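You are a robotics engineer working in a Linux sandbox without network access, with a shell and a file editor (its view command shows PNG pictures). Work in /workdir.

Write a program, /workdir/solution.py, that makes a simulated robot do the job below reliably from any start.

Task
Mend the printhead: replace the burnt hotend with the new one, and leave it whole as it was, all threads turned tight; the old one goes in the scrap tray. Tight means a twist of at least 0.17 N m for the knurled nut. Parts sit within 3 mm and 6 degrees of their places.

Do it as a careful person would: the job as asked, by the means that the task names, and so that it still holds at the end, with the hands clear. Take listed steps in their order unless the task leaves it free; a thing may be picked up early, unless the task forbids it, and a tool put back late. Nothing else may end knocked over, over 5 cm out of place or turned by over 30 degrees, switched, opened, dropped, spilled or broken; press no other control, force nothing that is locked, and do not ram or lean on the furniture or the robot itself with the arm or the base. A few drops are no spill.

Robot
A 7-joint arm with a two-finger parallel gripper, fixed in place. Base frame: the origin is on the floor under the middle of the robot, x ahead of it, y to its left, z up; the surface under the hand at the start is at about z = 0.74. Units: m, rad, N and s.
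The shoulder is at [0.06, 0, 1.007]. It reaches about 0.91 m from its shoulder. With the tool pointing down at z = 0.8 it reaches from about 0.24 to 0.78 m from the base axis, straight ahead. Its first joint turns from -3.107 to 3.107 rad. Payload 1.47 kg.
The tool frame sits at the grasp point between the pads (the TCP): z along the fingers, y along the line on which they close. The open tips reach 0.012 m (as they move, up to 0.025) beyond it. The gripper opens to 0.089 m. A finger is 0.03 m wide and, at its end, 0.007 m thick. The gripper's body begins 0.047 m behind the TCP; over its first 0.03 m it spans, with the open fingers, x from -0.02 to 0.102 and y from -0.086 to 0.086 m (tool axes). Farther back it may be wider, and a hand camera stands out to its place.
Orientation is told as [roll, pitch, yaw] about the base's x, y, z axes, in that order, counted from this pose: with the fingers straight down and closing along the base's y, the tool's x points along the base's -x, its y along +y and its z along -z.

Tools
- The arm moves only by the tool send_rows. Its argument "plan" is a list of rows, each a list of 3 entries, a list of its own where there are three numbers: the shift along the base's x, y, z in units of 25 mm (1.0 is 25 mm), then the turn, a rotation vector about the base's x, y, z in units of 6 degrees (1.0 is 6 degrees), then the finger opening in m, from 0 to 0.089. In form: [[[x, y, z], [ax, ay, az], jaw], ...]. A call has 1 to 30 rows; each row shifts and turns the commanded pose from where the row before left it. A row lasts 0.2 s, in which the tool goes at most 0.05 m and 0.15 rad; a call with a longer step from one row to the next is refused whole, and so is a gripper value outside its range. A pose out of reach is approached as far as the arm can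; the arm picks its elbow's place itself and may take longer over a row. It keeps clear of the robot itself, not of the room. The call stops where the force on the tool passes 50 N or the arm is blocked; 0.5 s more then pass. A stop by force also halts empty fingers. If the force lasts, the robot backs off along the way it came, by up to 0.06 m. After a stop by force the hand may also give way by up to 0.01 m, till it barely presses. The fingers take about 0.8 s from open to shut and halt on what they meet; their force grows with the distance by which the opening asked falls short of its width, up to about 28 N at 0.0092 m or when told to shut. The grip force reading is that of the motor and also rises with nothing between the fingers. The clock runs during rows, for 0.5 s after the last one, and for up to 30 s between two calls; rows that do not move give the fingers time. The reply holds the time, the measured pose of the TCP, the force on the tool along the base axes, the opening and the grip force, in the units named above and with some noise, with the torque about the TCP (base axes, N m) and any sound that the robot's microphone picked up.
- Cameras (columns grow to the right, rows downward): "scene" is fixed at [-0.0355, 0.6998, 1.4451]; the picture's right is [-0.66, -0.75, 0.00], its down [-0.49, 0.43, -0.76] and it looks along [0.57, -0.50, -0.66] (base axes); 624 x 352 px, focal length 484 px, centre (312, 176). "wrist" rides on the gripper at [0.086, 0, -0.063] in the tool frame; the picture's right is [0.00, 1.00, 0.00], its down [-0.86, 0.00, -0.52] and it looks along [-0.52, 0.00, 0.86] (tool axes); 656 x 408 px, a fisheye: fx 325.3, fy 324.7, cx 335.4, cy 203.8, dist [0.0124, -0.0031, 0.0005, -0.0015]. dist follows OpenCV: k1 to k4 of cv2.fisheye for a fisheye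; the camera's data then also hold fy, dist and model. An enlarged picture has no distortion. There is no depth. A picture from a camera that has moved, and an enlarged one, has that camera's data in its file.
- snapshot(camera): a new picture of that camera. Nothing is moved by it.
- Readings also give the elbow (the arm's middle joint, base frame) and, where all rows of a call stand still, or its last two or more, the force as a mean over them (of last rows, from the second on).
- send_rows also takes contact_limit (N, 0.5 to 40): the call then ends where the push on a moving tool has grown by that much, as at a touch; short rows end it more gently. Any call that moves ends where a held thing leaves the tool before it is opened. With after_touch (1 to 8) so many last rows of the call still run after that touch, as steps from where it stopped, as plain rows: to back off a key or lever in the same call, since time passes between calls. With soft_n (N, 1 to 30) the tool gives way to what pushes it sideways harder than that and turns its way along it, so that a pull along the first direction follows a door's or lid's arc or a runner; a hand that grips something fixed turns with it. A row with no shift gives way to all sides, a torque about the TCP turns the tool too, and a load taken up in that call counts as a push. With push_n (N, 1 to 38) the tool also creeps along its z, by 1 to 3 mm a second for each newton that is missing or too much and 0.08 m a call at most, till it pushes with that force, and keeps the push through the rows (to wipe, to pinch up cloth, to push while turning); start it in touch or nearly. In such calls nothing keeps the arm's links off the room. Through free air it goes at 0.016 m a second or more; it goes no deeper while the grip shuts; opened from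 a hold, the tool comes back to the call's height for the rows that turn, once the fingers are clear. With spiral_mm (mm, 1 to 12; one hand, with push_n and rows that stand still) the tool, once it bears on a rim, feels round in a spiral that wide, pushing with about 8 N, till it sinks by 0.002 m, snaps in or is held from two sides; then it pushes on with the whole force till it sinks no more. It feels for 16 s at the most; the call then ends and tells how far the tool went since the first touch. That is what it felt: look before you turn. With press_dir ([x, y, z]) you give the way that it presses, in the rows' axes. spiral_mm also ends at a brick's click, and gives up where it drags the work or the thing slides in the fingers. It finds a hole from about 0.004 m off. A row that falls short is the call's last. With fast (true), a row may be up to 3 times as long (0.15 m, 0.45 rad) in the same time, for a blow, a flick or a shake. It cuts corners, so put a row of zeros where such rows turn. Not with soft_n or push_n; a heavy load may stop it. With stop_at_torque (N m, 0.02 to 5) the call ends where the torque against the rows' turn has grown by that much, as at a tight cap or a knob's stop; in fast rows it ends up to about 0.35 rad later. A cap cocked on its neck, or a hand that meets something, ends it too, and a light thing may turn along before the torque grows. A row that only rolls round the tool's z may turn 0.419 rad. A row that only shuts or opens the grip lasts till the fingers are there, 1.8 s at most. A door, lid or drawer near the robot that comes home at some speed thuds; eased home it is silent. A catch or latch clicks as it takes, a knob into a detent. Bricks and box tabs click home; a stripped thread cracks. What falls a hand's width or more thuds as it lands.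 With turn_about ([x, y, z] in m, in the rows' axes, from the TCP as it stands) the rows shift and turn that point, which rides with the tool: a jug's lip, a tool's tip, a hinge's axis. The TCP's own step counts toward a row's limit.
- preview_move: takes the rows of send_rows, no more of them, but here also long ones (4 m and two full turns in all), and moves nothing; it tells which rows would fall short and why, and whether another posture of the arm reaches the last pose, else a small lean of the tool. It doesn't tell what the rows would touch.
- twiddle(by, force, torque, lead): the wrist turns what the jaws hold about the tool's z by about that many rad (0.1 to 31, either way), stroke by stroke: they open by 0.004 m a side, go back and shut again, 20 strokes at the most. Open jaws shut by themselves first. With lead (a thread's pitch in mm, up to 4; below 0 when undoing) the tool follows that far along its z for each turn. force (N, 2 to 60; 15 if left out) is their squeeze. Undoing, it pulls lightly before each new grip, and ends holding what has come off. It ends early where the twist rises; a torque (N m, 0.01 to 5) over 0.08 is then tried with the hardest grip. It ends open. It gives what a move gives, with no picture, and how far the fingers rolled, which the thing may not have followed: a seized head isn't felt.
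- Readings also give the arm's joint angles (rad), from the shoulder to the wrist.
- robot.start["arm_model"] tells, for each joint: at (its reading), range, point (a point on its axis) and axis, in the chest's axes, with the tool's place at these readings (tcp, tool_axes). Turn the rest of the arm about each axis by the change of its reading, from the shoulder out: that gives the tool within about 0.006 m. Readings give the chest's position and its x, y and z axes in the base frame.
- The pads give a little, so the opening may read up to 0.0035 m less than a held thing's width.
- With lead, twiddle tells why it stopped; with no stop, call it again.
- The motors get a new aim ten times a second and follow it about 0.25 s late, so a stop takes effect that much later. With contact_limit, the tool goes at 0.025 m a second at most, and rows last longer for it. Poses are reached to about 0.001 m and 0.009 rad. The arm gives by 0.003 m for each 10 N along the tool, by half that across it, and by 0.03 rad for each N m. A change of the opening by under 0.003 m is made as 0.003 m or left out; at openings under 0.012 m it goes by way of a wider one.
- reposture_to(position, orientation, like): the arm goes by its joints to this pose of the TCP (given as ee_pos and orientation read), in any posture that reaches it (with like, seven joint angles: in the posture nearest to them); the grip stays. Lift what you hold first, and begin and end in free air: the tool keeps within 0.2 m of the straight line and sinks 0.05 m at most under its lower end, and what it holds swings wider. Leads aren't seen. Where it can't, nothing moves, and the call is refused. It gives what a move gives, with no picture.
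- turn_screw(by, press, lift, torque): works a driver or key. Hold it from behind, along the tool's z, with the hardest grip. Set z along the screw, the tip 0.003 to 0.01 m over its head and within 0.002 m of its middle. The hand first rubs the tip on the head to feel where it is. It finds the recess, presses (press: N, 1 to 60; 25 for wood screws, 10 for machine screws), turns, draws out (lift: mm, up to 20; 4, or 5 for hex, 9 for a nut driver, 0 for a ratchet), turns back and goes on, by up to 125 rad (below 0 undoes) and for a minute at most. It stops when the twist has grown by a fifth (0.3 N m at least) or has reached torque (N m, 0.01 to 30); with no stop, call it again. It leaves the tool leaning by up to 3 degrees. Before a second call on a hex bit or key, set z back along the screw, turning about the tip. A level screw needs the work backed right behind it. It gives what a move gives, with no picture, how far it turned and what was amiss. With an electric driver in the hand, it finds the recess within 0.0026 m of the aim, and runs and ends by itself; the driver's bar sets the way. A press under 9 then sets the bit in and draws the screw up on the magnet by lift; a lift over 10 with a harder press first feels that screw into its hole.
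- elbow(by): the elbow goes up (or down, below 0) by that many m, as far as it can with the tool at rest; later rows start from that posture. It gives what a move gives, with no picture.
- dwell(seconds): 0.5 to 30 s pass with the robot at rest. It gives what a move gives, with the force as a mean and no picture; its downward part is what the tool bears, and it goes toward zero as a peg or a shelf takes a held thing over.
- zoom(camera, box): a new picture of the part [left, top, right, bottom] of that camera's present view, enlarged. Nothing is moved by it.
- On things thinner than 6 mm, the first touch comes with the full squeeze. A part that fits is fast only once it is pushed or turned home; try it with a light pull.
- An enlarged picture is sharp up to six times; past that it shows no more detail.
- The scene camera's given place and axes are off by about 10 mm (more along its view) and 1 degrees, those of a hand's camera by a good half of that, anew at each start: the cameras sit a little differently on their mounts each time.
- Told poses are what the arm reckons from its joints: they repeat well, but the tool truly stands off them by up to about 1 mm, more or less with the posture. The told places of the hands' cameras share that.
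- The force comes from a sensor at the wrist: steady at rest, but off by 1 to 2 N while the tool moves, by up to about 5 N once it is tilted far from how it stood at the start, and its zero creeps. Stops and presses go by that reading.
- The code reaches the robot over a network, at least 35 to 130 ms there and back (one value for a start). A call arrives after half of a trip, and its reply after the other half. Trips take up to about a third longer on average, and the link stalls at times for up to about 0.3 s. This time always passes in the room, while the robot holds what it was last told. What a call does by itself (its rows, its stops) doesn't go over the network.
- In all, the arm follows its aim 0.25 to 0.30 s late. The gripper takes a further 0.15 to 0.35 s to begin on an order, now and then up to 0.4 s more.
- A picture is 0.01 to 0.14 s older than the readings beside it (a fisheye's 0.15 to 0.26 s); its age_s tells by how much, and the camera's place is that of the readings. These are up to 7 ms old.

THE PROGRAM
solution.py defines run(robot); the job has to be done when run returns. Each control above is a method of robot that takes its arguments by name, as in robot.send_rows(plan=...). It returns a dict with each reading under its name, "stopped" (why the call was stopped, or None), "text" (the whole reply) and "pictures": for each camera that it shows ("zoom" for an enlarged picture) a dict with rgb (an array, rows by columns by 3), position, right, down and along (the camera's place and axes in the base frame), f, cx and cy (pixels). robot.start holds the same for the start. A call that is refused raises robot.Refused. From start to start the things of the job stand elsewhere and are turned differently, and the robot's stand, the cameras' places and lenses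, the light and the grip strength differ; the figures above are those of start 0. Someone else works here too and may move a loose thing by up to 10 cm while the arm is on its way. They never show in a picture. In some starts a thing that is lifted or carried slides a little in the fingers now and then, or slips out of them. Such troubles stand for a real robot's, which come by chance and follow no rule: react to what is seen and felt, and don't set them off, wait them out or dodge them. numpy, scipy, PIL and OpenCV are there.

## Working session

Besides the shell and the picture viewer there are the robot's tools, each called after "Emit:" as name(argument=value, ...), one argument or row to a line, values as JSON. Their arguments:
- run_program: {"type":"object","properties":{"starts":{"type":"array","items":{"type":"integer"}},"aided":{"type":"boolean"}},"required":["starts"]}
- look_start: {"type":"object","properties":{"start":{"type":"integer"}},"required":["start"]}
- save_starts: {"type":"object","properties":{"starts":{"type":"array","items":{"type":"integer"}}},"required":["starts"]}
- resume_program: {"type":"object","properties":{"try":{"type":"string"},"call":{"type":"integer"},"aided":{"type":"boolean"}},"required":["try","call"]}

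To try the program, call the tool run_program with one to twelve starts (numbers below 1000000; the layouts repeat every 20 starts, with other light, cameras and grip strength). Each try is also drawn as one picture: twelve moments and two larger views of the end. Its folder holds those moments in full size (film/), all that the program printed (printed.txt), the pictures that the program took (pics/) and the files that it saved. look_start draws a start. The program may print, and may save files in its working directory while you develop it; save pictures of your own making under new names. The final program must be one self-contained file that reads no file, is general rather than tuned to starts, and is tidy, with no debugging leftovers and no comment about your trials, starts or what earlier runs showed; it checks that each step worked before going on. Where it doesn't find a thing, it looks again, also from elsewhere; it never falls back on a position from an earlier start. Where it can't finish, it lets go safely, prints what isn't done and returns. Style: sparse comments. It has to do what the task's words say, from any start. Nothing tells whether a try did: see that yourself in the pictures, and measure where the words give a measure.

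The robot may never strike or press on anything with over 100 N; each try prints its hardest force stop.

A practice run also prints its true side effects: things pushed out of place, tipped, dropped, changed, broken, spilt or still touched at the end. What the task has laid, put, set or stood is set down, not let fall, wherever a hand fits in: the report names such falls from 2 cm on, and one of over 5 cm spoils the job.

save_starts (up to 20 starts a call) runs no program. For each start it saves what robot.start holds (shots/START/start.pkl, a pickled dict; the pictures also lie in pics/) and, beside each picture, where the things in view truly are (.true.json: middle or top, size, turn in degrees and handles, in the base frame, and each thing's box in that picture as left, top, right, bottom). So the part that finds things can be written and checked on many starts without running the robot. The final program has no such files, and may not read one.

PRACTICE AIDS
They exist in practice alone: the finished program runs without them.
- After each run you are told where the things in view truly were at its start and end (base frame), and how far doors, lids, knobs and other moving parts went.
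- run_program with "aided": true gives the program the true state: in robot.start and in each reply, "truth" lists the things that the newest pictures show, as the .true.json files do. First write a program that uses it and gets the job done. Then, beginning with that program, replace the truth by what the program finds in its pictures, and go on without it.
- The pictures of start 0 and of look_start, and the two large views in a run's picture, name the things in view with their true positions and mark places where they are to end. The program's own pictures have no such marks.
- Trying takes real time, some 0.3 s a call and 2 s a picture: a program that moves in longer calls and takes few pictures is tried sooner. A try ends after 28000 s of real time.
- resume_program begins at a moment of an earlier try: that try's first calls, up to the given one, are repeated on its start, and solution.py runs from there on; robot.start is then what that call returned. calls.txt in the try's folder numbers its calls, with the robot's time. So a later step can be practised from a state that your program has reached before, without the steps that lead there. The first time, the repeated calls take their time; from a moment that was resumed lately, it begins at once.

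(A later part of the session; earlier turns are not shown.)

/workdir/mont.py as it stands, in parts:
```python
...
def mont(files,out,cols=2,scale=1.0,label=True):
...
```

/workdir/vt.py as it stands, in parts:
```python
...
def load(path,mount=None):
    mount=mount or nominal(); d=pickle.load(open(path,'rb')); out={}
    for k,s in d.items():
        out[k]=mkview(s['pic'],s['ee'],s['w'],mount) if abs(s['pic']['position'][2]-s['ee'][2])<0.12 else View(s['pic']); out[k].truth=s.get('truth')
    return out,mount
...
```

View /tmp/a.png

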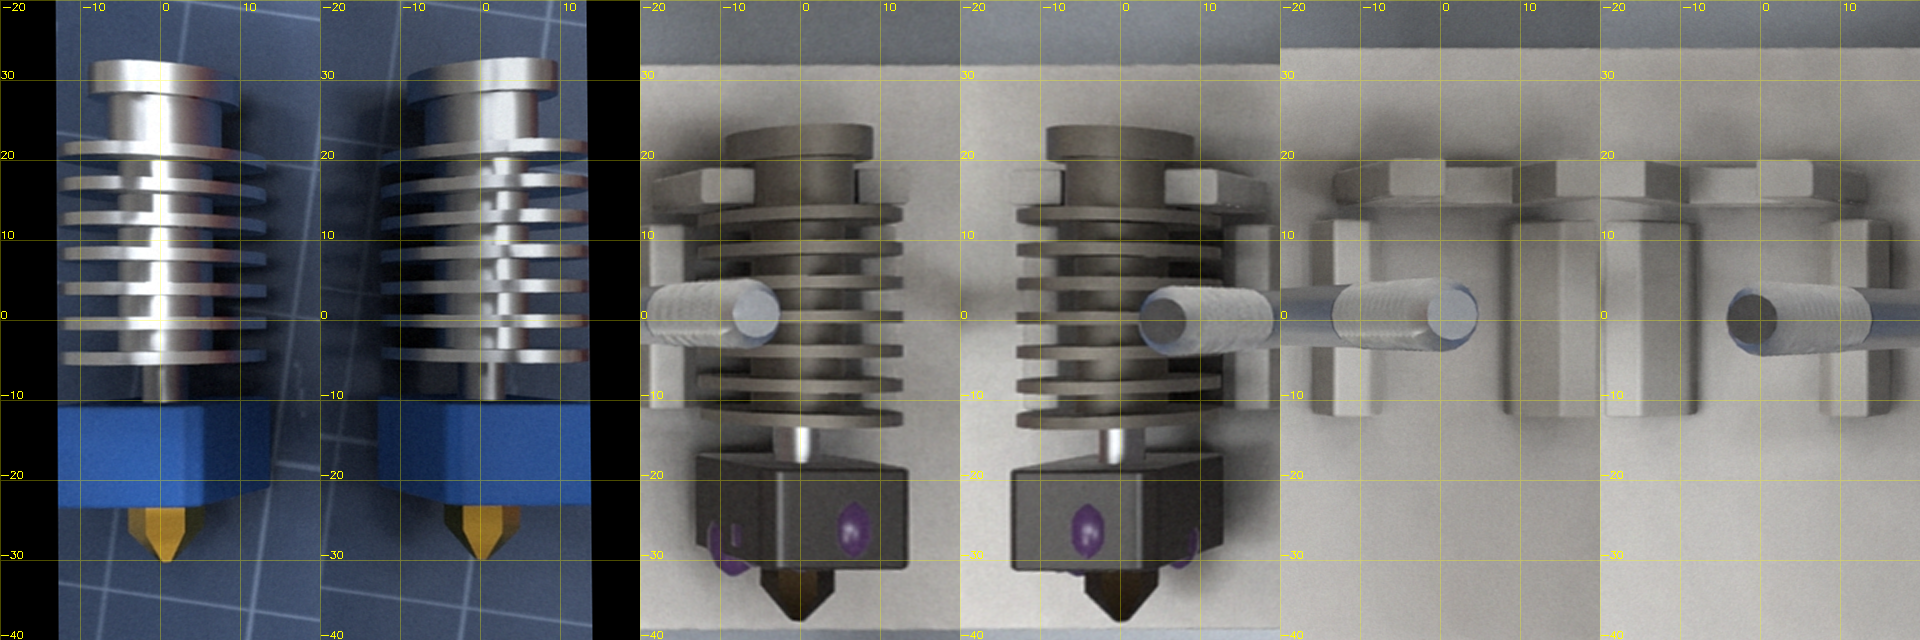

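View /tmp/b.png

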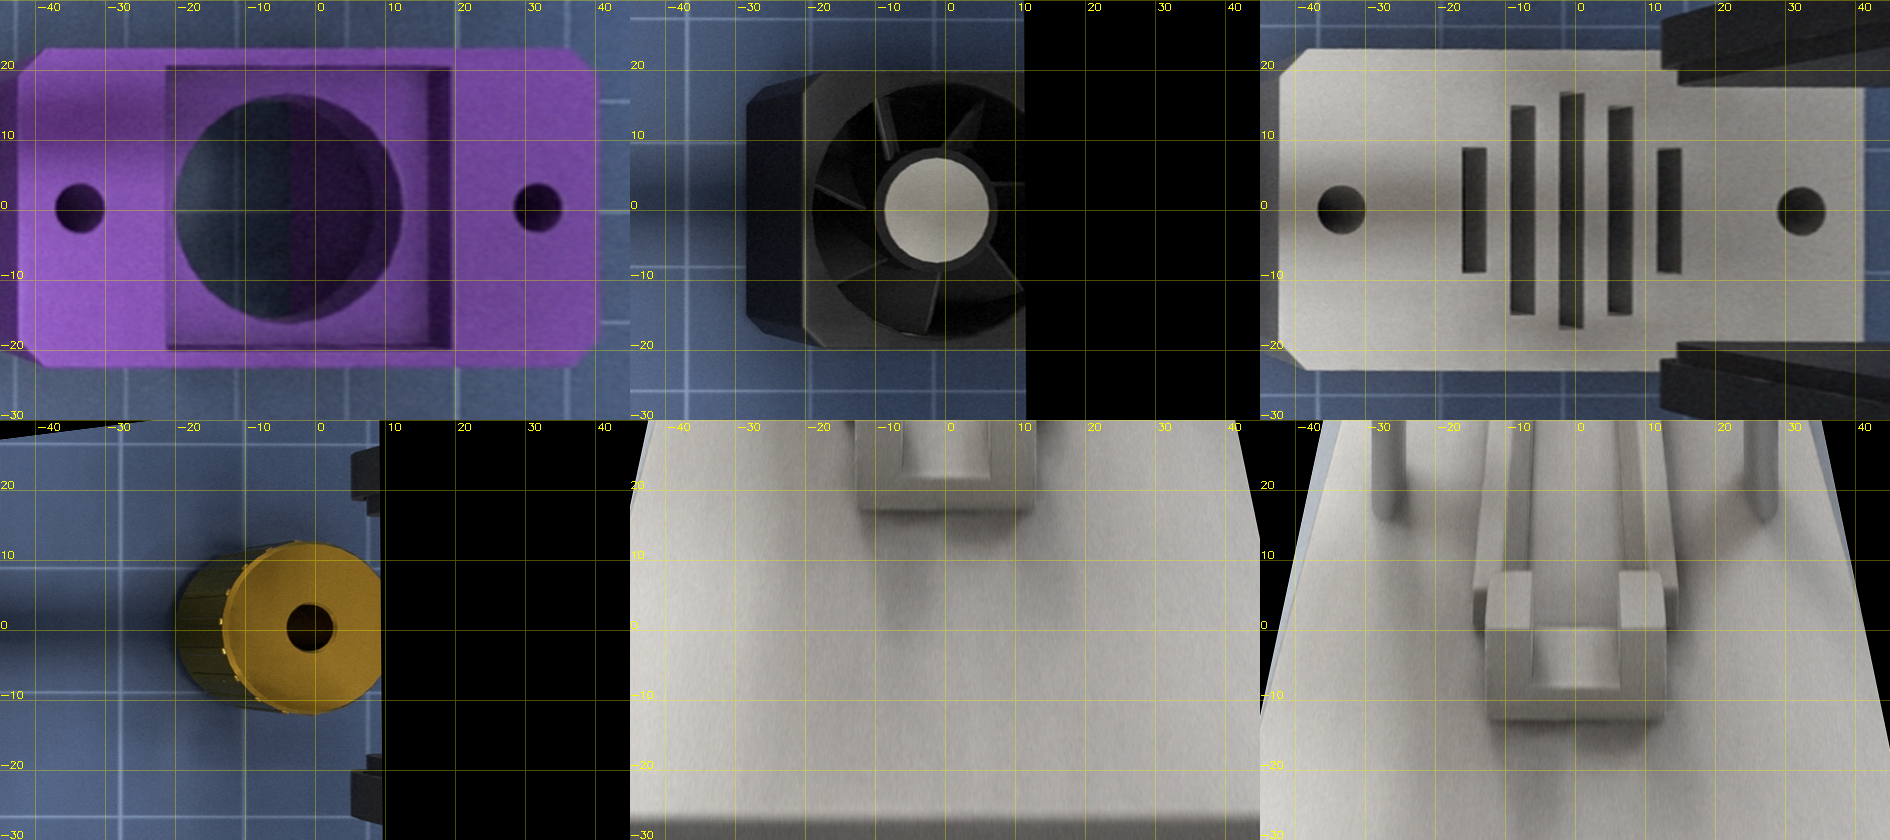

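```bash
cd /workdir && ls && wc -l src/*.py *.py
```

```text
cal0.pkl
dev0.py
dev1.py
mont.py
pics
runs
shots
solution.py
src
start0
t1.py
t2.py
vt.py
   11 src/head.py
    2 src/shapes.py
  296 src/vision.py
   49 dev0.py
   44 dev1.py
   14 mont.py
   71 solution.py
   17 t1.py
   22 t2.py
   37 vt.py
  563 total
```

```bash
cd /workdir && cat src/head.py src/vision.py src/shapes.py
```

```text
from functools import cached_property, lru_cache

import cv2
import numpy as np
from scipy.spatial import ConvexHull
from scipy.spatial.transform import Rotation

PI = np.pi
MM = 0.001
DEG = PI / 180
BINS = 12
def rot_z(a):
    c, s = np.cos(a), np.sin(a)
    return np.array([[c, -s, 0], [s, c, 0], [0, 0, 1.0]])


def rot(vec):
    return Rotation.from_rotvec(vec).as_matrix()


def wrap(a, period=2 * PI):
    return (a + period / 2) % period - period / 2


class Pose:
    def __init__(self, p=(0, 0, 0), R=np.eye(3)):
        self.p, self.R = np.array(p, float), np.array(R, float)

    def __call__(self, pts):
        return np.asarray(pts, float) @ self.R.T + self.p

    def __mul__(self, other):
        return Pose(self(other.p), self.R @ other.R)

    @property
    def inv(self):
        return Pose(-self.R.T @ self.p, self.R.T)

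    @property
    def yaw(self):
        return np.arctan2(self.R[1, 0], self.R[0, 0])

    @property
    def tilt(self):
        return np.arccos(np.clip(self.R[2, 2], -1, 1))

    def moved(self, d):
        """Shifted by d[:3] and turned about its own origin by d[3:], both in base axes."""
        return Pose(self.p + d[:3], rot(d[3:]) @ self.R)


def at(x=0.0, y=0.0, z=0.0, yaw=0.0):
    return Pose((x, y, z), rot_z(yaw))


def outline(lx, ly, cut=0.0, x=0.0, y=0.0):
    a, b = lx / 2, ly / 2
    pts = [(a, b - cut), (a - cut, b), (cut - a, b), (-a, b - cut),
           (-a, cut - b), (cut - a, -b), (a - cut, -b), (a, cut - b)]
    return np.array(pts if cut else pts[::2]) + (x, y)


def circle(r, x=0.0, y=0.0, n=24):
    a = np.arange(n) * 2 * PI / n
    return np.c_[x + r * np.cos(a), y + r * np.sin(a)]


class Shape:
    """Convex solids, their edges and some coloured spots; built in mm, kept in m."""

    def __init__(self):
        self.solids, self.rounds, self.corners = [], [], np.zeros((0, 3))
        self.points, self.tangents = np.zeros((0, 3)), np.zeros((0, 3))
        self.spots = {}

    def line(self, pts, closed=False):
        pts = np.array(pts, float) * MM
        for a, b in zip(pts, np.roll(pts, -1, 0) if closed else pts[1:]):
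            length = np.linalg.norm(b - a)
            n = max(1, int(length / (1.5 * MM)))
            self.points = np.r_[self.points, a + np.outer((np.arange(n) + 0.5) / n, b - a)]
            self.tangents = np.r_[self.tangents, np.tile((b - a) / length, (n, 1))]

    def ring(self, poly, z, axes=np.eye(3)):
        self.line(np.c_[poly, np.full(len(poly), z)] @ axes.T, closed=True)

    def solid(self, poly, z0, z1, axes=np.eye(3)):
        pts = np.r_[np.c_[poly, np.full(len(poly), z0)], np.c_[poly, np.full(len(poly), z1)]] @ axes.T * MM
        self.solids.append(np.unique(ConvexHull(pts).equations.round(7), axis=0))
        self.corners = np.r_[self.corners, pts]

    def prism(self, poly, z0, z1, axes=np.eye(3)):
        self.solid(poly, z0, z1, axes)
        self.ring(poly, z0, axes)
        self.ring(poly, z1, axes)
        for x, y in poly:
            self.line(np.array([(x, y, z0), (x, y, z1)]) @ axes.T)

    def cylinder(self, r, z0, z1, x=0.0, y=0.0, axes=np.eye(3), rims=(0, 1)):
        self.solid(circle(r, x, y, 16), z0, z1, axes)
        for k in rims:
            self.ring(circle(r, x, y, max(12, int(3 * r))), (z0, z1)[k], axes)
        self.rounds.append((axes @ (x, y, z0) * MM, axes @ (x, y, z1) * MM, r * MM))

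    def spot(self, colour, pts):
        self.spots[colour] = np.r_[self.spots.get(colour, np.zeros((0, 3))), np.array(pts, float) * MM]

    def edges(self, eye):
        """Edge points and tangents, with the contours that the round solids show to the eye."""
        points, tangents = [self.points], [self.tangents]
        for a, b, r in self.rounds:
            length = np.linalg.norm(b - a)
            axis = (b - a) / length
            to_eye = eye - a - axis * (axis @ (eye - a))
            d = max(np.linalg.norm(to_eye), 1.01 * r)
            n = max(1, int(length / (1.5 * MM)))
            for side in (-1, 1):
                off = r * (to_eye * r / d + side * np.cross(axis, to_eye) * np.sqrt(1 - (r / d) ** 2)) / d
                points.append(a + off + np.outer((np.arange(n) + 0.5) / n, b - a))
                tangents.append(np.tile(axis, (n, 1)))
        return np.concatenate(points), np.concatenate(tangents)


def hidden(points, eye, bodies):
    """Which points the (shape, pose) bodies hide from the eye."""
    out = np.zeros(len(points), bool)
    for shape, pose in bodies:
        local = pose.inv
        p, e = local(points), local(eye)
        for planes in shape.solids:
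            start = p @ planes[:, :3].T + planes[:, 3] + 0.25 * MM
            slope = e @ planes[:, :3].T + planes[:, 3] + 0.25 * MM - start
            t = -start / np.where(np.abs(slope) < 1e-12, 1e-12, slope)
            enter = np.where(slope < 0, t, 0).max(1).clip(0)
            leave = np.where(slope >= 0, t, 1).min(1).clip(None, 1)
            out |= enter < leave
    return out


class View:
    """One picture. A hand picture is placed by the tool's pose and the camera's mount on it."""

    def __init__(self, pic, tool=None, mount=None, opening=0.0):
        self.pic, self.tool, self.mount, self.opening = pic, tool, mount, opening
        self.told = Pose(pic["position"], np.array([pic["right"], pic["down"], pic["along"]]).T)
        self.rgb = np.ascontiguousarray(pic["rgb"]).astype(np.uint8)
        self.h, self.w = self.rgb.shape[:2]
        self.blind = [] if tool is None else [(finger_shape(opening), tool)]

    @property
    def camera(self):
        return self.told if self.tool is None else self.tool * self.mount.pose

    @cached_property
    def tone(self):
        return cv2.GaussianBlur(np.log(self.rgb.astype(np.float32) + 30), (0, 0), 0.9)

    @cached_property
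    def oriented(self):
        """Edge strength for each of BINS directions, spread over a few pixels."""
        smooth = cv2.GaussianBlur(np.log(cv2.medianBlur(self.rgb, 5).astype(np.float32) + 30), (0, 0), 1.0)
        gx, gy = (cv2.Sobel(smooth, cv2.CV_32F, *d) / 8 for d in ((1, 0), (0, 1)))
        maps = []
        for a in np.arange(BINS) * PI / BINS:
            across = np.linalg.norm(gx * np.cos(a) + gy * np.sin(a), axis=2)
            along = np.linalg.norm(gy * np.cos(a) - gx * np.sin(a), axis=2)
            g = (across - 1.5 * along).clip(0)
            maps.append(cv2.GaussianBlur(cv2.dilate(g / (g + 0.04), np.ones((3, 3))), (0, 0), 1.5))
        return np.array(maps, np.float32)

    def project(self, pts, camera=None):
        c = (camera or self.camera).inv(pts)
        pic, z = self.pic, np.maximum(c[..., 2], 1e-6)
        x, y = c[..., 0] / z, c[..., 1] / z
        if pic.get("model") == "fisheye":
            r = np.maximum(np.hypot(x, y), 1e-9)
            t = np.arctan(r)
            k = t * (1 + sum(d * t ** (2 * i + 2) for i, d in enumerate(pic["dist"]))) / r
            x, y = x * k, y * k
        return np.stack([pic["cx"] + pic["f"] * x, pic["cy"] + pic.get("fy", pic["f"]) * y], -1) - 0.5

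    def inside(self, px, margin=2):
        return ((px >= margin) & (px < (self.w - 1 - margin, self.h - 1 - margin))).all(-1)

    def scale(self, point):
        """Pixels per metre at that point."""
        return self.pic["f"] / np.linalg.norm(point - self.camera.p)

    def visible_edges(self, shape, pose, others=()):
        """Points (in the shape's axes), their pixels and the edges' normals in the picture."""
        eye = self.camera.p
        local, tangents = shape.edges(pose.inv(eye))
        pts = pose(local)
        px = self.project(pts)
        along = self.project(pts + tangents @ pose.R.T * 0.1 * MM) - px
        length = np.linalg.norm(along, axis=1)
        ok = self.inside(px, 4) & (length > 0.03 * MM * self.scale(pose.p))
        ok[ok] = ~hidden(pts[ok], eye, [(shape, pose), *others, *self.blind])
        return local[ok], px[ok], along[ok][:, ::-1] * (1, -1) / length[ok, None]

    def nearest_edges(self, px, normals, reach):
        """Offsets along the normals to the likeliest edges, and how clear those are."""
        steps = np.arange(-np.ceil(reach) - 1, np.ceil(reach) + 1.1, 0.5)
        grid = px[:, None] + steps[None, :, None] * normals[:, None]
        side = normals[:, None, ::-1] * (1, -1)
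        profile = sum(cv2.remap(self.tone, (grid + k * side).astype(np.float32), None, cv2.INTER_LINEAR,
                                borderMode=cv2.BORDER_REPLICATE) for k in (-1.5, 0, 1.5)) / 3
        g = np.linalg.norm(profile[:, 2:] - profile[:, :-2], axis=2)
        left, mid, right, steps = g[:, :-2], g[:, 1:-1], g[:, 2:], steps[2:-2]
        clear = np.where((mid >= left) & (mid > right) & (mid > 0.012), mid / (mid + 0.04), 0)
        best = (clear * np.exp(-(steps / reach) ** 2)).argmax(1)
        i = np.arange(len(px)), best
        bend = np.minimum(left[i] - 2 * mid[i] + right[i], -1e-9)
        return steps[best] + 0.25 * ((left[i] - right[i]) / bend).clip(-1, 1), clear[i]


def match(view, shape, pose, others, reach):
    local, px, normals = view.visible_edges(shape, pose, others)
    if len(local) < 8:
        return None
    offsets, clear = view.nearest_edges(px, normals, reach)
    return local, px, normals, offsets, clear


def jacobian(pixels, normals, count):
    base = pixels(np.zeros(count))
    return np.stack([((pixels(d) - base) * normals).sum(1) / 1e-5 for d in np.eye(count) * 1e-5], 1)


def solve(J, offsets, clear, reach, prior, drift):
    """A robust step for the parameters, which a prior of that spread draws back from their drift."""
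    step = np.zeros(J.shape[1])
    for k in range(5):
        miss = (offsets - J @ step) / (reach * (1.5 if k == 0 else 0.6))
        w = 0.2 * clear / (1 + miss ** 2) ** 2 / max(1.0, reach / 2) ** 2
        step = np.linalg.solve(J.T @ (J * w[:, None]) + np.diag(prior ** -2.0),
                               J.T @ (w * offsets) - drift / prior ** 2)
    return step


def support(views, shape, pose, others=()):
    """The share of the expected edges that the pictures show."""
    hits = []
    for view in views:
        m = match(view, shape, pose, others, 3.0)
        if m:
            hits.append((np.abs(m[3]) < 1.3) & (m[4] > 0.25))
    return np.concatenate(hits).mean() if sum(map(len, hits)) > 20 else 0.0


def refine(views, shape, pose, spread, others=(), reach=2.0 * MM):
    """Fits the pose to the edges; spread holds the prior for three shifts and three turns."""
    prior, drift = np.maximum(spread, 1e-7), np.zeros(6)
    for k in range(8):
        rows = []
        px_reach = max(2.0, reach * views[0].scale(pose.p) * 0.7 ** k)
        for view in views:
            m = match(view, shape, pose, others, px_reach)
            if m:
                rows.append((jacobian(lambda d: view.project(pose.moved(d)(m[0])), m[2], 6), m[3], m[4]))
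        if not rows:
            break
        step = solve(*(np.concatenate(c) for c in zip(*rows)), px_reach, prior, drift)
        pose, drift = pose.moved(step), drift + step
    return pose


def search(view, shape, pose, shifts, others=()):
    """Edge score of the pose under each of the shifts."""
    local, _, normals = view.visible_edges(shape, pose, others)
    if len(local) < 8:
        return np.zeros(len(shifts))
    thin = slice(None, None, max(1, len(local) // 150))
    bins = np.round(np.arctan2(normals[thin, 1], normals[thin, 0]) / PI * BINS).astype(int) % BINS
    px = np.round(view.project(pose(local[thin])[None] + shifts[:, None])).astype(int)
    value = view.oriented[bins, px[..., 1].clip(0, view.h - 1), px[..., 0].clip(0, view.w - 1)]
    return (value * view.inside(px)).mean(1)


def grid(reach, step):
    a = np.arange(-round(reach / step), round(reach / step) + 1) * step
    return np.array([(x, y, 0) for x in a for y in a])


class Mount:
    """The hand camera's pose in the tool's axes."""

    def __init__(self, pose):
        self.pose = pose


def calibrate(views, shape, pose, reach=2.5 * MM):
    """Fits the camera's mount and the pose of a fixed shape that all the views show."""
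    mount, drift = views[0].mount, np.zeros(12)
    prior = np.array([0.02, 0.02, 0.0002, 0.0005, 0.0005, 0.1, 0.01, 0.01, 0.01, 0.02, 0.02, 0.02])
    for k in range(12):
        rows = []
        px_reach = max(2.0, reach * views[0].scale(pose.p) * 0.75 ** k)
        for view in views:
            m = match(view, shape, pose, (), px_reach)
            if m:
                def pixels(d):
                    return view.project(pose.moved(d[:6])(m[0]), view.tool * mount.pose.moved(d[6:]))
                rows.append((jacobian(pixels, m[2], 12), m[3], m[4]))
        step = solve(*(np.concatenate(c) for c in zip(*rows)), px_reach, prior, drift)
        pose, mount.pose, drift = pose.moved(step[:6]), mount.pose.moved(step[6:]), drift + step
    return pose
def finger_shape(opening):
    return Shape()
```

```bash
cd /workdir && cat vt.py dev1.py t2.py mont.py; cat solution.py
```

```text
import pickle,sys,os
src=''.join(open(f'/workdir/src/{n}.py').read()+'\n\n' for n in ['head','vision','shapes','finding'] if os.path.exists(f'/workdir/src/{n}.py'))
exec(src)
from mont import mont
np.set_printoptions(precision=4,suppress=True,linewidth=200)
ax=np.array([-0.5171,0,0.8559]); ax/=np.linalg.norm(ax)
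M0=np.array([[0,1,0],np.cross(ax,[0,1,0]),ax]).T
def nominal(): return Mount(Pose([0.086,0,-0.063],M0))
def mkview(pic,ee,w,mount):
    A=Rotation.from_matrix(np.array([pic['right'],pic['down'],pic['along']]).T).as_matrix()
    return View(pic,Pose(ee,A@M0.T),mount,w)
def load(path,mount=None):
    mount=mount or nominal(); d=pickle.load(open(path,'rb')); out={}
    for k,s in d.items():
        out[k]=mkview(s['pic'],s['ee'],s['w'],mount) if abs(s['pic']['position'][2]-s['ee'][2])<0.12 else View(s['pic']); out[k].truth=s.get('truth')
    return out,mount
def draw(view,items,scale=1,others=()):
    im=cv2.resize(view.rgb[...,::-1],None,fx=scale,fy=scale,interpolation=cv2.INTER_CUBIC).copy()
    for i,(sh,po) in enumerate(items):
        m=match(view,sh,po,[x for j,x in enumerate(items) if j!=i]+list(others),3.0)
        if m:
            for p,o,c in zip(m[1],m[3],m[4]):
                cv2.circle(im,tuple(np.round(((p+0.5)*scale-0.5)*8).astype(int)),8,(0,255,0) if abs(o)<1.3 and c>0.25 else (0,0,255),-1,cv2.LINE_AA,3)
    return im
def rect(view,pose,z,half=(70,60),ppm=6,plane='xy',gridl=True):
    a=(np.arange(-half[0]*ppm,half[0]*ppm)+.5)/ppm; b=-(np.arange(-half[1]*ppm,half[1]*ppm)+.5)/ppm
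    A,B=np.meshgrid(a,b); Z=np.full_like(A,z)
    P=np.stack({'xy':[A,B,Z],'xz':[A,Z,B],'yz':[Z,A,B]}[plane],-1)*MM
    im=cv2.remap(view.rgb[...,::-1].copy(),view.project(pose(P)).astype(np.float32),None,cv2.INTER_CUBIC)
    if gridl:
        o=im.copy()
        for x in range(-half[0]//10*10,half[0]+1,10):
            X=(x+half[0])*ppm; cv2.line(o,(X,0),(X,9999),(0,255,255),1); cv2.putText(im,str(x),(X+2,10),0,0.35,(0,255,255)); cv2.putText(o,str(x),(X+2,10),0,0.35,(0,255,255))
        for y in range(-half[1]//10*10,half[1]+1,10):
            Y=(half[1]-y)*ppm; cv2.line(o,(0,Y),(9999,Y),(0,255,255),1); cv2.putText(im,str(y),(0,Y-2),0,0.35,(0,255,255)); cv2.putText(o,str(y),(0,Y-2),0,0.35,(0,255,255))
        im=cv2.addWeighted(im,0.7,o,0.3,0)
    return im
import numpy as np, cv2, pickle, time
from scipy.spatial.transform import Rotation as Rot
np.set_printoptions(precision=4,suppress=True,linewidth=200)
pi=np.pi
def Rz(a): return Rot.from_euler('z',a).as_matrix()
class Arm:
    def __init__(s,robot,verbose=True):
        s.robot=robot; s.r=robot.start; s.verbose=verbose; s.sync(); s.jaw=s.r['gripper_width']; s.shots={}
    def sync(s):
        s.p=np.array(s.r['ee_pos']); s.R=Rot.from_euler('xyz',s.r['orientation'])
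        q=s.r['joint angles']; y=s.r['orientation'][2]; guess=np.arctan2(s.p[1],s.p[0])-q[6]-pi
        s.yaw=y+2*pi*round((guess-y)/2/pi)
    def log(s,tag,r):
        s.r=r
        ex=[l[:60] for l in r['text'].split('\n') if l.split(':')[0] not in ('time','ee_pos','orientation','ft_force','ft_torque','gripper_width','grasp_force','joint angles','elbow','chest position','chest axes',"joints allow a turn about the tool's z of",'mean force')]
        if s.verbose or r['stopped'] or ex: print(f"{tag} t{r['time']}",*[str(r[k]).replace(' ','') for k in ('ee_pos','orientation','ft_force','ft_torque','gripper_width','grasp_force')],ex or '')
        return r
    def go(s,p=None,yaw=None,jaw=None,step=0.04,hold=0,pitch=0,**kw):
        p=s.p if p is None else np.array(p,float); yaw=s.yaw if yaw is None else yaw
        if jaw is not None: s.jaw=jaw
        n=int(max(1,np.ceil(np.linalg.norm(p-s.p)/step),np.ceil(abs(yaw-s.yaw)/0.13)))
        t0=Rot.from_euler('z',-s.yaw)*s.R; t1=Rot.from_euler('y',pitch); dt=(t1*t0.inv()).as_rotvec()
        n=max(n,int(np.ceil((np.linalg.norm(dt)+abs(yaw-s.yaw))/0.14)))
        Rs=[Rot.from_euler('z',s.yaw+(yaw-s.yaw)*k/n)*Rot.from_rotvec(dt*k/n)*t0 for k in range(n+1)]
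        rows=[[list((p-s.p)/n/0.025),list((Rs[k+1]*Rs[k].inv()).as_rotvec()/np.radians(6)),s.jaw] for k in range(n)]+[[[0,0,0],[0,0,0],s.jaw]]*hold
        for i in range(0,len(rows),30):
            r=s.log(f'go',s.robot.send_rows(plan=rows[i:i+30],**kw))
            if r['stopped'] or 'out of reach' in r['text']: s.sync(); return r
        s.p,s.R,s.yaw=p,Rs[-1],yaw
        return r
    def grip(s,j):
        s.jaw=j
        return s.log(f'grip {j}',s.robot.send_rows(plan=[[[0,0,0],[0,0,0],j]]))
    def call(s,name,**kw):
        return s.log(f'{name}',getattr(s.robot,name)(**kw))
    def shot(s,name,box=None,cam='wrist'):
        r=s.robot.snapshot(camera=cam) if box is None else s.robot.zoom(camera=cam,box=list(box))
        pic=list(r['pictures'].values())[0]
        s.shots[name]=dict(pic=pic,ee=s.r['ee_pos'],rpy=s.r['orientation'],w=s.r['gripper_width'],truth=r.get('truth'))
        pickle.dump(s.shots,open('shots.pkl','wb'))
        return r
    def thing(s,name,r=None):
        t=[t for t in (r or s.r).get('truth',[]) if t['name']==name and 'centre' in t]
        return t[0] if t else None
from vt import *
V,m=load('runs/008_start0/shots.pkl')
S=Shape(); S.prism(outline(128,104,6,0,-4),0,6); S.prism(outline(92,76,5,0,-4),6,18)
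for x in(-56,56):
    for y in(40,-48): S.cylinder(3.5,6,8.5,x,y,rims=(1,))
S.prism(outline(84,46,4),18,50)
for x in(-33,33): S.cylinder(2.5,50,77,x,rims=(1,))
F=at(0.465,0.27,0.74,-PI/2)
vs=[V[f'clampon{k}'] for k in range(4)]
best=None
for dz in np.arange(-0.012,0.0121,0.002):
    g=grid(0.014,0.001)+[0,0,dz]
    sc=sum(search(v,S,F,-g@v.tool.R.T) for v in vs); i=sc.argmax()
    if best is None or sc[i]>best[0]: best=(sc[i],g[i])
print(best); m.pose.p+=best[1]
F=calibrate(vs,S,F); print(F.p,F.yaw,m.pose.p,Rotation.from_matrix(m.pose.R@M0.T).as_rotvec(),support(vs,S,F))
pickle.dump((m.pose.p,m.pose.R,F.p,F.R),open('cal0.pkl','wb'))
if __name__=='__main__':
    H=at(0.482,0.379,0.751,98*DEG)
    ims=[rect(V['new0'],H,0,(20,40),8),rect(V['new2'],H,0,(20,40),8),rect(V['hoton0'],F,29,(20,40),8),rect(V['hoton1'],F,29,(20,40),8),rect(V['empty0'],F,18,(20,40),8),rect(V['empty1'],F,18,(20,40),8)]
    ims2=[rect(V['clampmat'],at(0.4597,0.14,0.74,-PI/2),32,(45,30),7),rect(V['fan0'],at(0.349,0.36,0.74,-PI/2),15,(45,30),7),rect(V['cover0'],at(0.35,0.2605,0.74,-PI/2),16,(45,30),7),rect(V['nut0'],at(0.35,0.17,0.74,-PI/2),14,(45,30),7),rect(V['empty2'],F,18.5,(45,30),7,'xz') ,rect(V['empty2'],F*at(0,0,0.03),18.5,(45,30),7,'xz')]
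    mont(ims,'/tmp/a.png',6,1); mont(ims2,'/tmp/b.png',3,1)
import sys,cv2,numpy as np
def mont(files,out,cols=2,scale=1.0,label=True):
    ims=[cv2.imread(f) if isinstance(f,str) else f for f in files]
    ims=[cv2.resize(i,None,fx=scale,fy=scale,interpolation=cv2.INTER_AREA if scale<1 else cv2.INTER_CUBIC) for i in ims]
    h=max(i.shape[0] for i in ims); w=max(i.shape[1] for i in ims)
    rows=-(-len(ims)//cols); M=np.zeros((rows*h,cols*w,3),np.uint8)
    for k,i in enumerate(ims):
        if i.ndim==2: i=cv2.cvtColor(i,cv2.COLOR_GRAY2BGR)
        y,x=k//cols*h,k%cols*w
        M[y:y+i.shape[0],x:x+i.shape[1]]=i
        if label and isinstance(files[k],str): cv2.putText(M,'/'.join(files[k].split('/')[-3::2]),(x+3,y+12),0,0.4,(0,255,255),1)
    cv2.imwrite(out,M)
if __name__=='__main__':
    mont(sys.argv[4:],sys.argv[1],int(sys.argv[2]),float(sys.argv[3]))
import numpy as np, cv2, pickle, time
from scipy.spatial.transform import Rotation as Rot
np.set_printoptions(precision=4,suppress=True,linewidth=200)
pi=np.pi
def Rz(a): return Rot.from_euler('z',a).as_matrix()
class Arm:
    def __init__(s,robot,verbose=True):
        s.robot=robot; s.r=robot.start; s.verbose=verbose; s.sync(); s.jaw=s.r['gripper_width']; s.shots={}
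    def sync(s):
        s.p=np.array(s.r['ee_pos']); s.R=Rot.from_euler('xyz',s.r['orientation'])
        q=s.r['joint angles']; y=s.r['orientation'][2]; guess=np.arctan2(s.p[1],s.p[0])-q[6]-pi
        s.yaw=y+2*pi*round((guess-y)/2/pi)
    def log(s,tag,r):
        s.r=r
        ex=[l[:60] for l in r['text'].split('\n') if l.split(':')[0] not in ('time','ee_pos','orientation','ft_force','ft_torque','gripper_width','grasp_force','joint angles','elbow','chest position','chest axes',"joints allow a turn about the tool's z of",'mean force')]
        if s.verbose or r['stopped'] or ex: print(f"{tag} t{r['time']}",*[str(r[k]).replace(' ','') for k in ('ee_pos','orientation','ft_force','ft_torque','gripper_width','grasp_force')],ex or '')
        return r
    def go(s,p=None,yaw=None,jaw=None,step=0.04,hold=0,pitch=0,**kw):
        p=s.p if p is None else np.array(p,float); yaw=s.yaw if yaw is None else yaw
        if jaw is not None: s.jaw=jaw
        n=int(max(1,np.ceil(np.linalg.norm(p-s.p)/step),np.ceil(abs(yaw-s.yaw)/0.13)))
        t0=Rot.from_euler('z',-s.yaw)*s.R; t1=Rot.from_euler('y',pitch); dt=(t1*t0.inv()).as_rotvec()
        n=max(n,int(np.ceil((np.linalg.norm(dt)+abs(yaw-s.yaw))/0.14)))
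        Rs=[Rot.from_euler('z',s.yaw+(yaw-s.yaw)*k/n)*Rot.from_rotvec(dt*k/n)*t0 for k in range(n+1)]
        rows=[[list((p-s.p)/n/0.025),list((Rs[k+1]*Rs[k].inv()).as_rotvec()/np.radians(6)),s.jaw] for k in range(n)]+[[[0,0,0],[0,0,0],s.jaw]]*hold
        for i in range(0,len(rows),30):
            r=s.log(f'go',s.robot.send_rows(plan=rows[i:i+30],**kw))
            if r['stopped'] or 'out of reach' in r['text']: s.sync(); return r
        s.p,s.R,s.yaw=p,Rs[-1],yaw
        return r
    def grip(s,j):
        s.jaw=j
        return s.log(f'grip {j}',s.robot.send_rows(plan=[[[0,0,0],[0,0,0],j]]))
    def call(s,name,**kw):
        return s.log(f'{name}',getattr(s.robot,name)(**kw))
    def shot(s,name,box=None,cam='wrist'):
        r=s.robot.snapshot(camera=cam) if box is None else s.robot.zoom(camera=cam,box=list(box))
        pic=list(r['pictures'].values())[0]
        s.shots[name]=dict(pic=pic,ee=s.r['ee_pos'],rpy=s.r['orientation'],w=s.r['gripper_width'],truth=r.get('truth'))
        pickle.dump(s.shots,open('shots.pkl','wb'))
        return r
    def thing(s,name,r=None):
        t=[t for t in (r or s.r).get('truth',[]) if t['name']==name and 'centre' in t]
        return t[0] if t else None
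def run(robot):
    a=Arm(robot,False); o=np.array([0.465,0.27,0]); F=Rz(-pi/2); W=lambda u,v,z:o+F@[u,v,z]; B=(170,20,500,330); B2=(220,60,450,290)
    def tr(r,n='burnt hotend'):
        t=a.thing(n,r); print(n,t and (t['centre'],t['yaw'],t['tilt']),a.r['ee_pos'],a.r['gripper_width'],a.r['ft_force'])
    for k,(u,v,y) in enumerate([(0,0,-pi/2),(0.04,0.04,-pi/2),(0,0,-pi),(0,0,-1.5*pi)]):
        a.go(W(u,v,0.87),y,hold=2); a.shot(f'clampon{k}',B)
    a.go(W(0,0,0.87),-pi/2,0.058); a.go(W(0,0,0.8045),step=0.01); a.grip(0); a.go(W(0,0,0.87),step=0.004,hold=2); tr(a.shot('clampheld',(170,70,500,400)),'purple clamp')
    a.go([0.46,0.14,0.87]); a.go([0.46,0.14,0.795]); a.go([0.46,0.14,0.78],step=0.001,contact_limit=2); a.grip(0.058); a.go([0.46,0.14,0.83],hold=2); a.shot('clampmat',B)
    a.go([0.46,0.14,0.87])
    for k,(u,v,y) in enumerate([(0,0,-pi/2),(0,0,-1.5*pi),(0,0,-pi),(0,-0.03,-pi)]):
        a.go(W(u,v,0.86),y,0.027,hold=2); a.shot(f'hoton{k}',B2)
    a.go(W(0,-0.029,0.82),step=0.01,contact_limit=5); a.shot('hotlow0',B2)
    a.go(W(0,-0.029,0.789),step=0.004,contact_limit=5); a.shot('hotlow1',(220,150,450,380)); a.shot('side0',(270,150,380,260),'scene')
    a.grip(0); tr(a.shot('hotgrip',(220,150,450,380)))
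    a.go(W(0,-0.029,0.86),step=0.004,hold=2); tr(a.shot('hotheld',(220,150,450,380)))
    a.go([0.453,0.48,0.86]); a.go([0.44,0.48,0.79]);  a.go([0.44,0.48,0.77],step=0.001,contact_limit=2); a.grip(0.027); a.go([0.44,0.48,0.87],hold=2); tr(a.shot('tray0',(150,0,520,370)))
    a.go([0.44,0.48,0.87],-pi/2,hold=2); tr(a.shot('tray1',(150,0,520,370)))
    for k,(u,v,y) in enumerate([(0,0,-pi/2),(0,0,-1.5*pi),(0,0,-pi)]):
        a.go(W(u,v,0.86),y,0.027,hold=2); a.shot(f'empty{k}',(260,80,410,230))
    for k,y in enumerate([-pi/2+0.14,-pi+0.14,-1.5*pi+0.14]):
        a.go([0.482,0.379,0.86],y);a.go([0.482,0.379,0.835],y,0.027,hold=2); a.shot(f'new{k}',(250,60,420,230))
    a.go([0.35,0.36,0.87],-pi/2);a.go([0.35,0.36,0.81],-pi/2,hold=2); a.shot('fan0',(240,70,430,260))
    a.go([0.35,0.26,0.81],-pi/2,hold=2); a.shot('cover0',(200,40,470,310))
    a.go([0.35,0.17,0.80],-pi/2,hold=2); a.shot('nut0',(260,120,410,270))
    a.go([0.35,0.17,0.9]);
    for k,(y,j) in enumerate([(-0.72,0.027),(-0.72,0.058),(-0.72-pi/2,0.027)]):
        a.go([0.30,0.38,0.96],y,j,hold=5); a.shot(f'gripper{k}',(240,60,420,240),'scene')
```

View /workdir/start0/pics/000_scene.png

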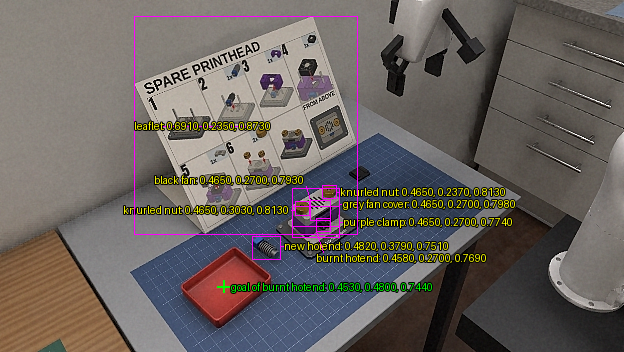

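View /workdir/start0/pics/000_wrist.png

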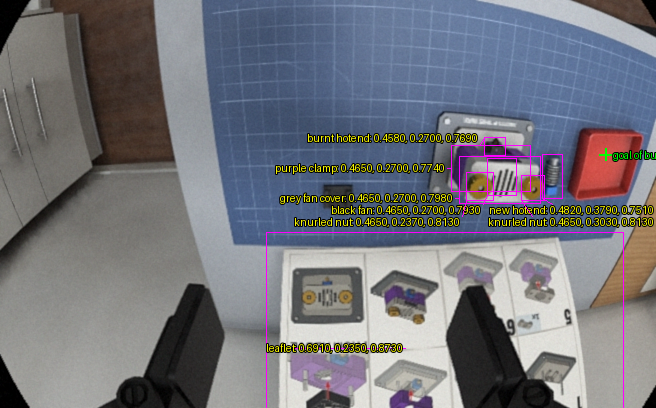

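```bash
cd /workdir && python3 - <<'E'
from vt import *
V,m=load('runs/008_start0/shots.pkl')
print(list(V))
mont([V[k].rgb[...,::-1].copy() for k in ['clampon0','clampheld','clampmat','hoton2','hotheld','empty0','new0','fan0','cover0']],'/tmp/a.png',3,0.75)
import json
print(json.dumps(V['hotheld'].truth)[:3000])
E
```

```text
['clampon0', 'clampon1', 'clampon2', 'clampon3', 'clampheld', 'clampmat', 'hoton0', 'hoton1', 'hoton2', 'hoton3', 'hotlow0', 'hotlow1', 'side0', 'hotgrip', 'hotheld', 'tray0', 'tray1', 'empty0', 'empty1', 'empty2', 'new0', 'new1', 'new2', 'fan0', 'cover0', 'nut0', 'gripper0', 'gripper1', 'gripper2']
[{"name": "new hotend", "centre": [0.482, 0.379, 0.751], "size": [0.022, 0.061, 0.022], "yaw": 98.0, "tilt": 0, "foot_top_z": [0.74, 0.762]}, {"name": "purple clamp", "centre": [0.46, 0.14, 0.756], "size": [0.084, 0.046, 0.032], "yaw": -90.0, "tilt": 0, "foot_top_z": [0.74, 0.772]}, {"name": "black fan", "centre": [0.349, 0.36, 0.747], "size": [0.04, 0.04, 0.015], "yaw": -90.0, "tilt": 0, "foot_top_z": [0.74, 0.755]}, {"name": "grey fan cover", "centre": [0.35, 0.261, 0.748], "size": [0.084, 0.046, 0.016], "yaw": -90.0, "tilt": 0, "foot_top_z": [0.74, 0.756]}, {"name": "knurled nut", "centre": [0.35, 0.11, 0.747], "size": [0.025, 0.025, 0.014], "yaw": 178.0, "tilt": 0, "foot_top_z": [0.74, 0.754]}, {"name": "knurled nut", "centre": [0.35, 0.17, 0.747], "size": [0.025, 0.025, 0.014], "yaw": -54.0, "tilt": 0, "foot_top_z": [0.74, 0.754]}, {"name": "burnt hotend", "centre": [0.458, 0.27, 0.839], "size": [0.022, 0.061, 0.022], "yaw": -89.0, "tilt": 0, "foot_top_z": [0.828, 0.85]}, {"name": "scrap tray", "top": [0.453, 0.48, 0.744], "size": [0.11, 0.09], "yaw": -84.0}, {"name": "scrap tray", "centre": [0.453, 0.48, 0.753], "size": [0.12, 0.1, 0.026], "yaw":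 -84.0, "tilt": 0, "foot_top_z": [0.74, 0.766]}, {"name": "leaflet", "centre": [0.691, 0.235, 0.873], "size": [0.42, 0.193, 0.265], "yaw": -88.0, "tilt": 0, "foot_top_z": [0.74, 1.005]}]
```

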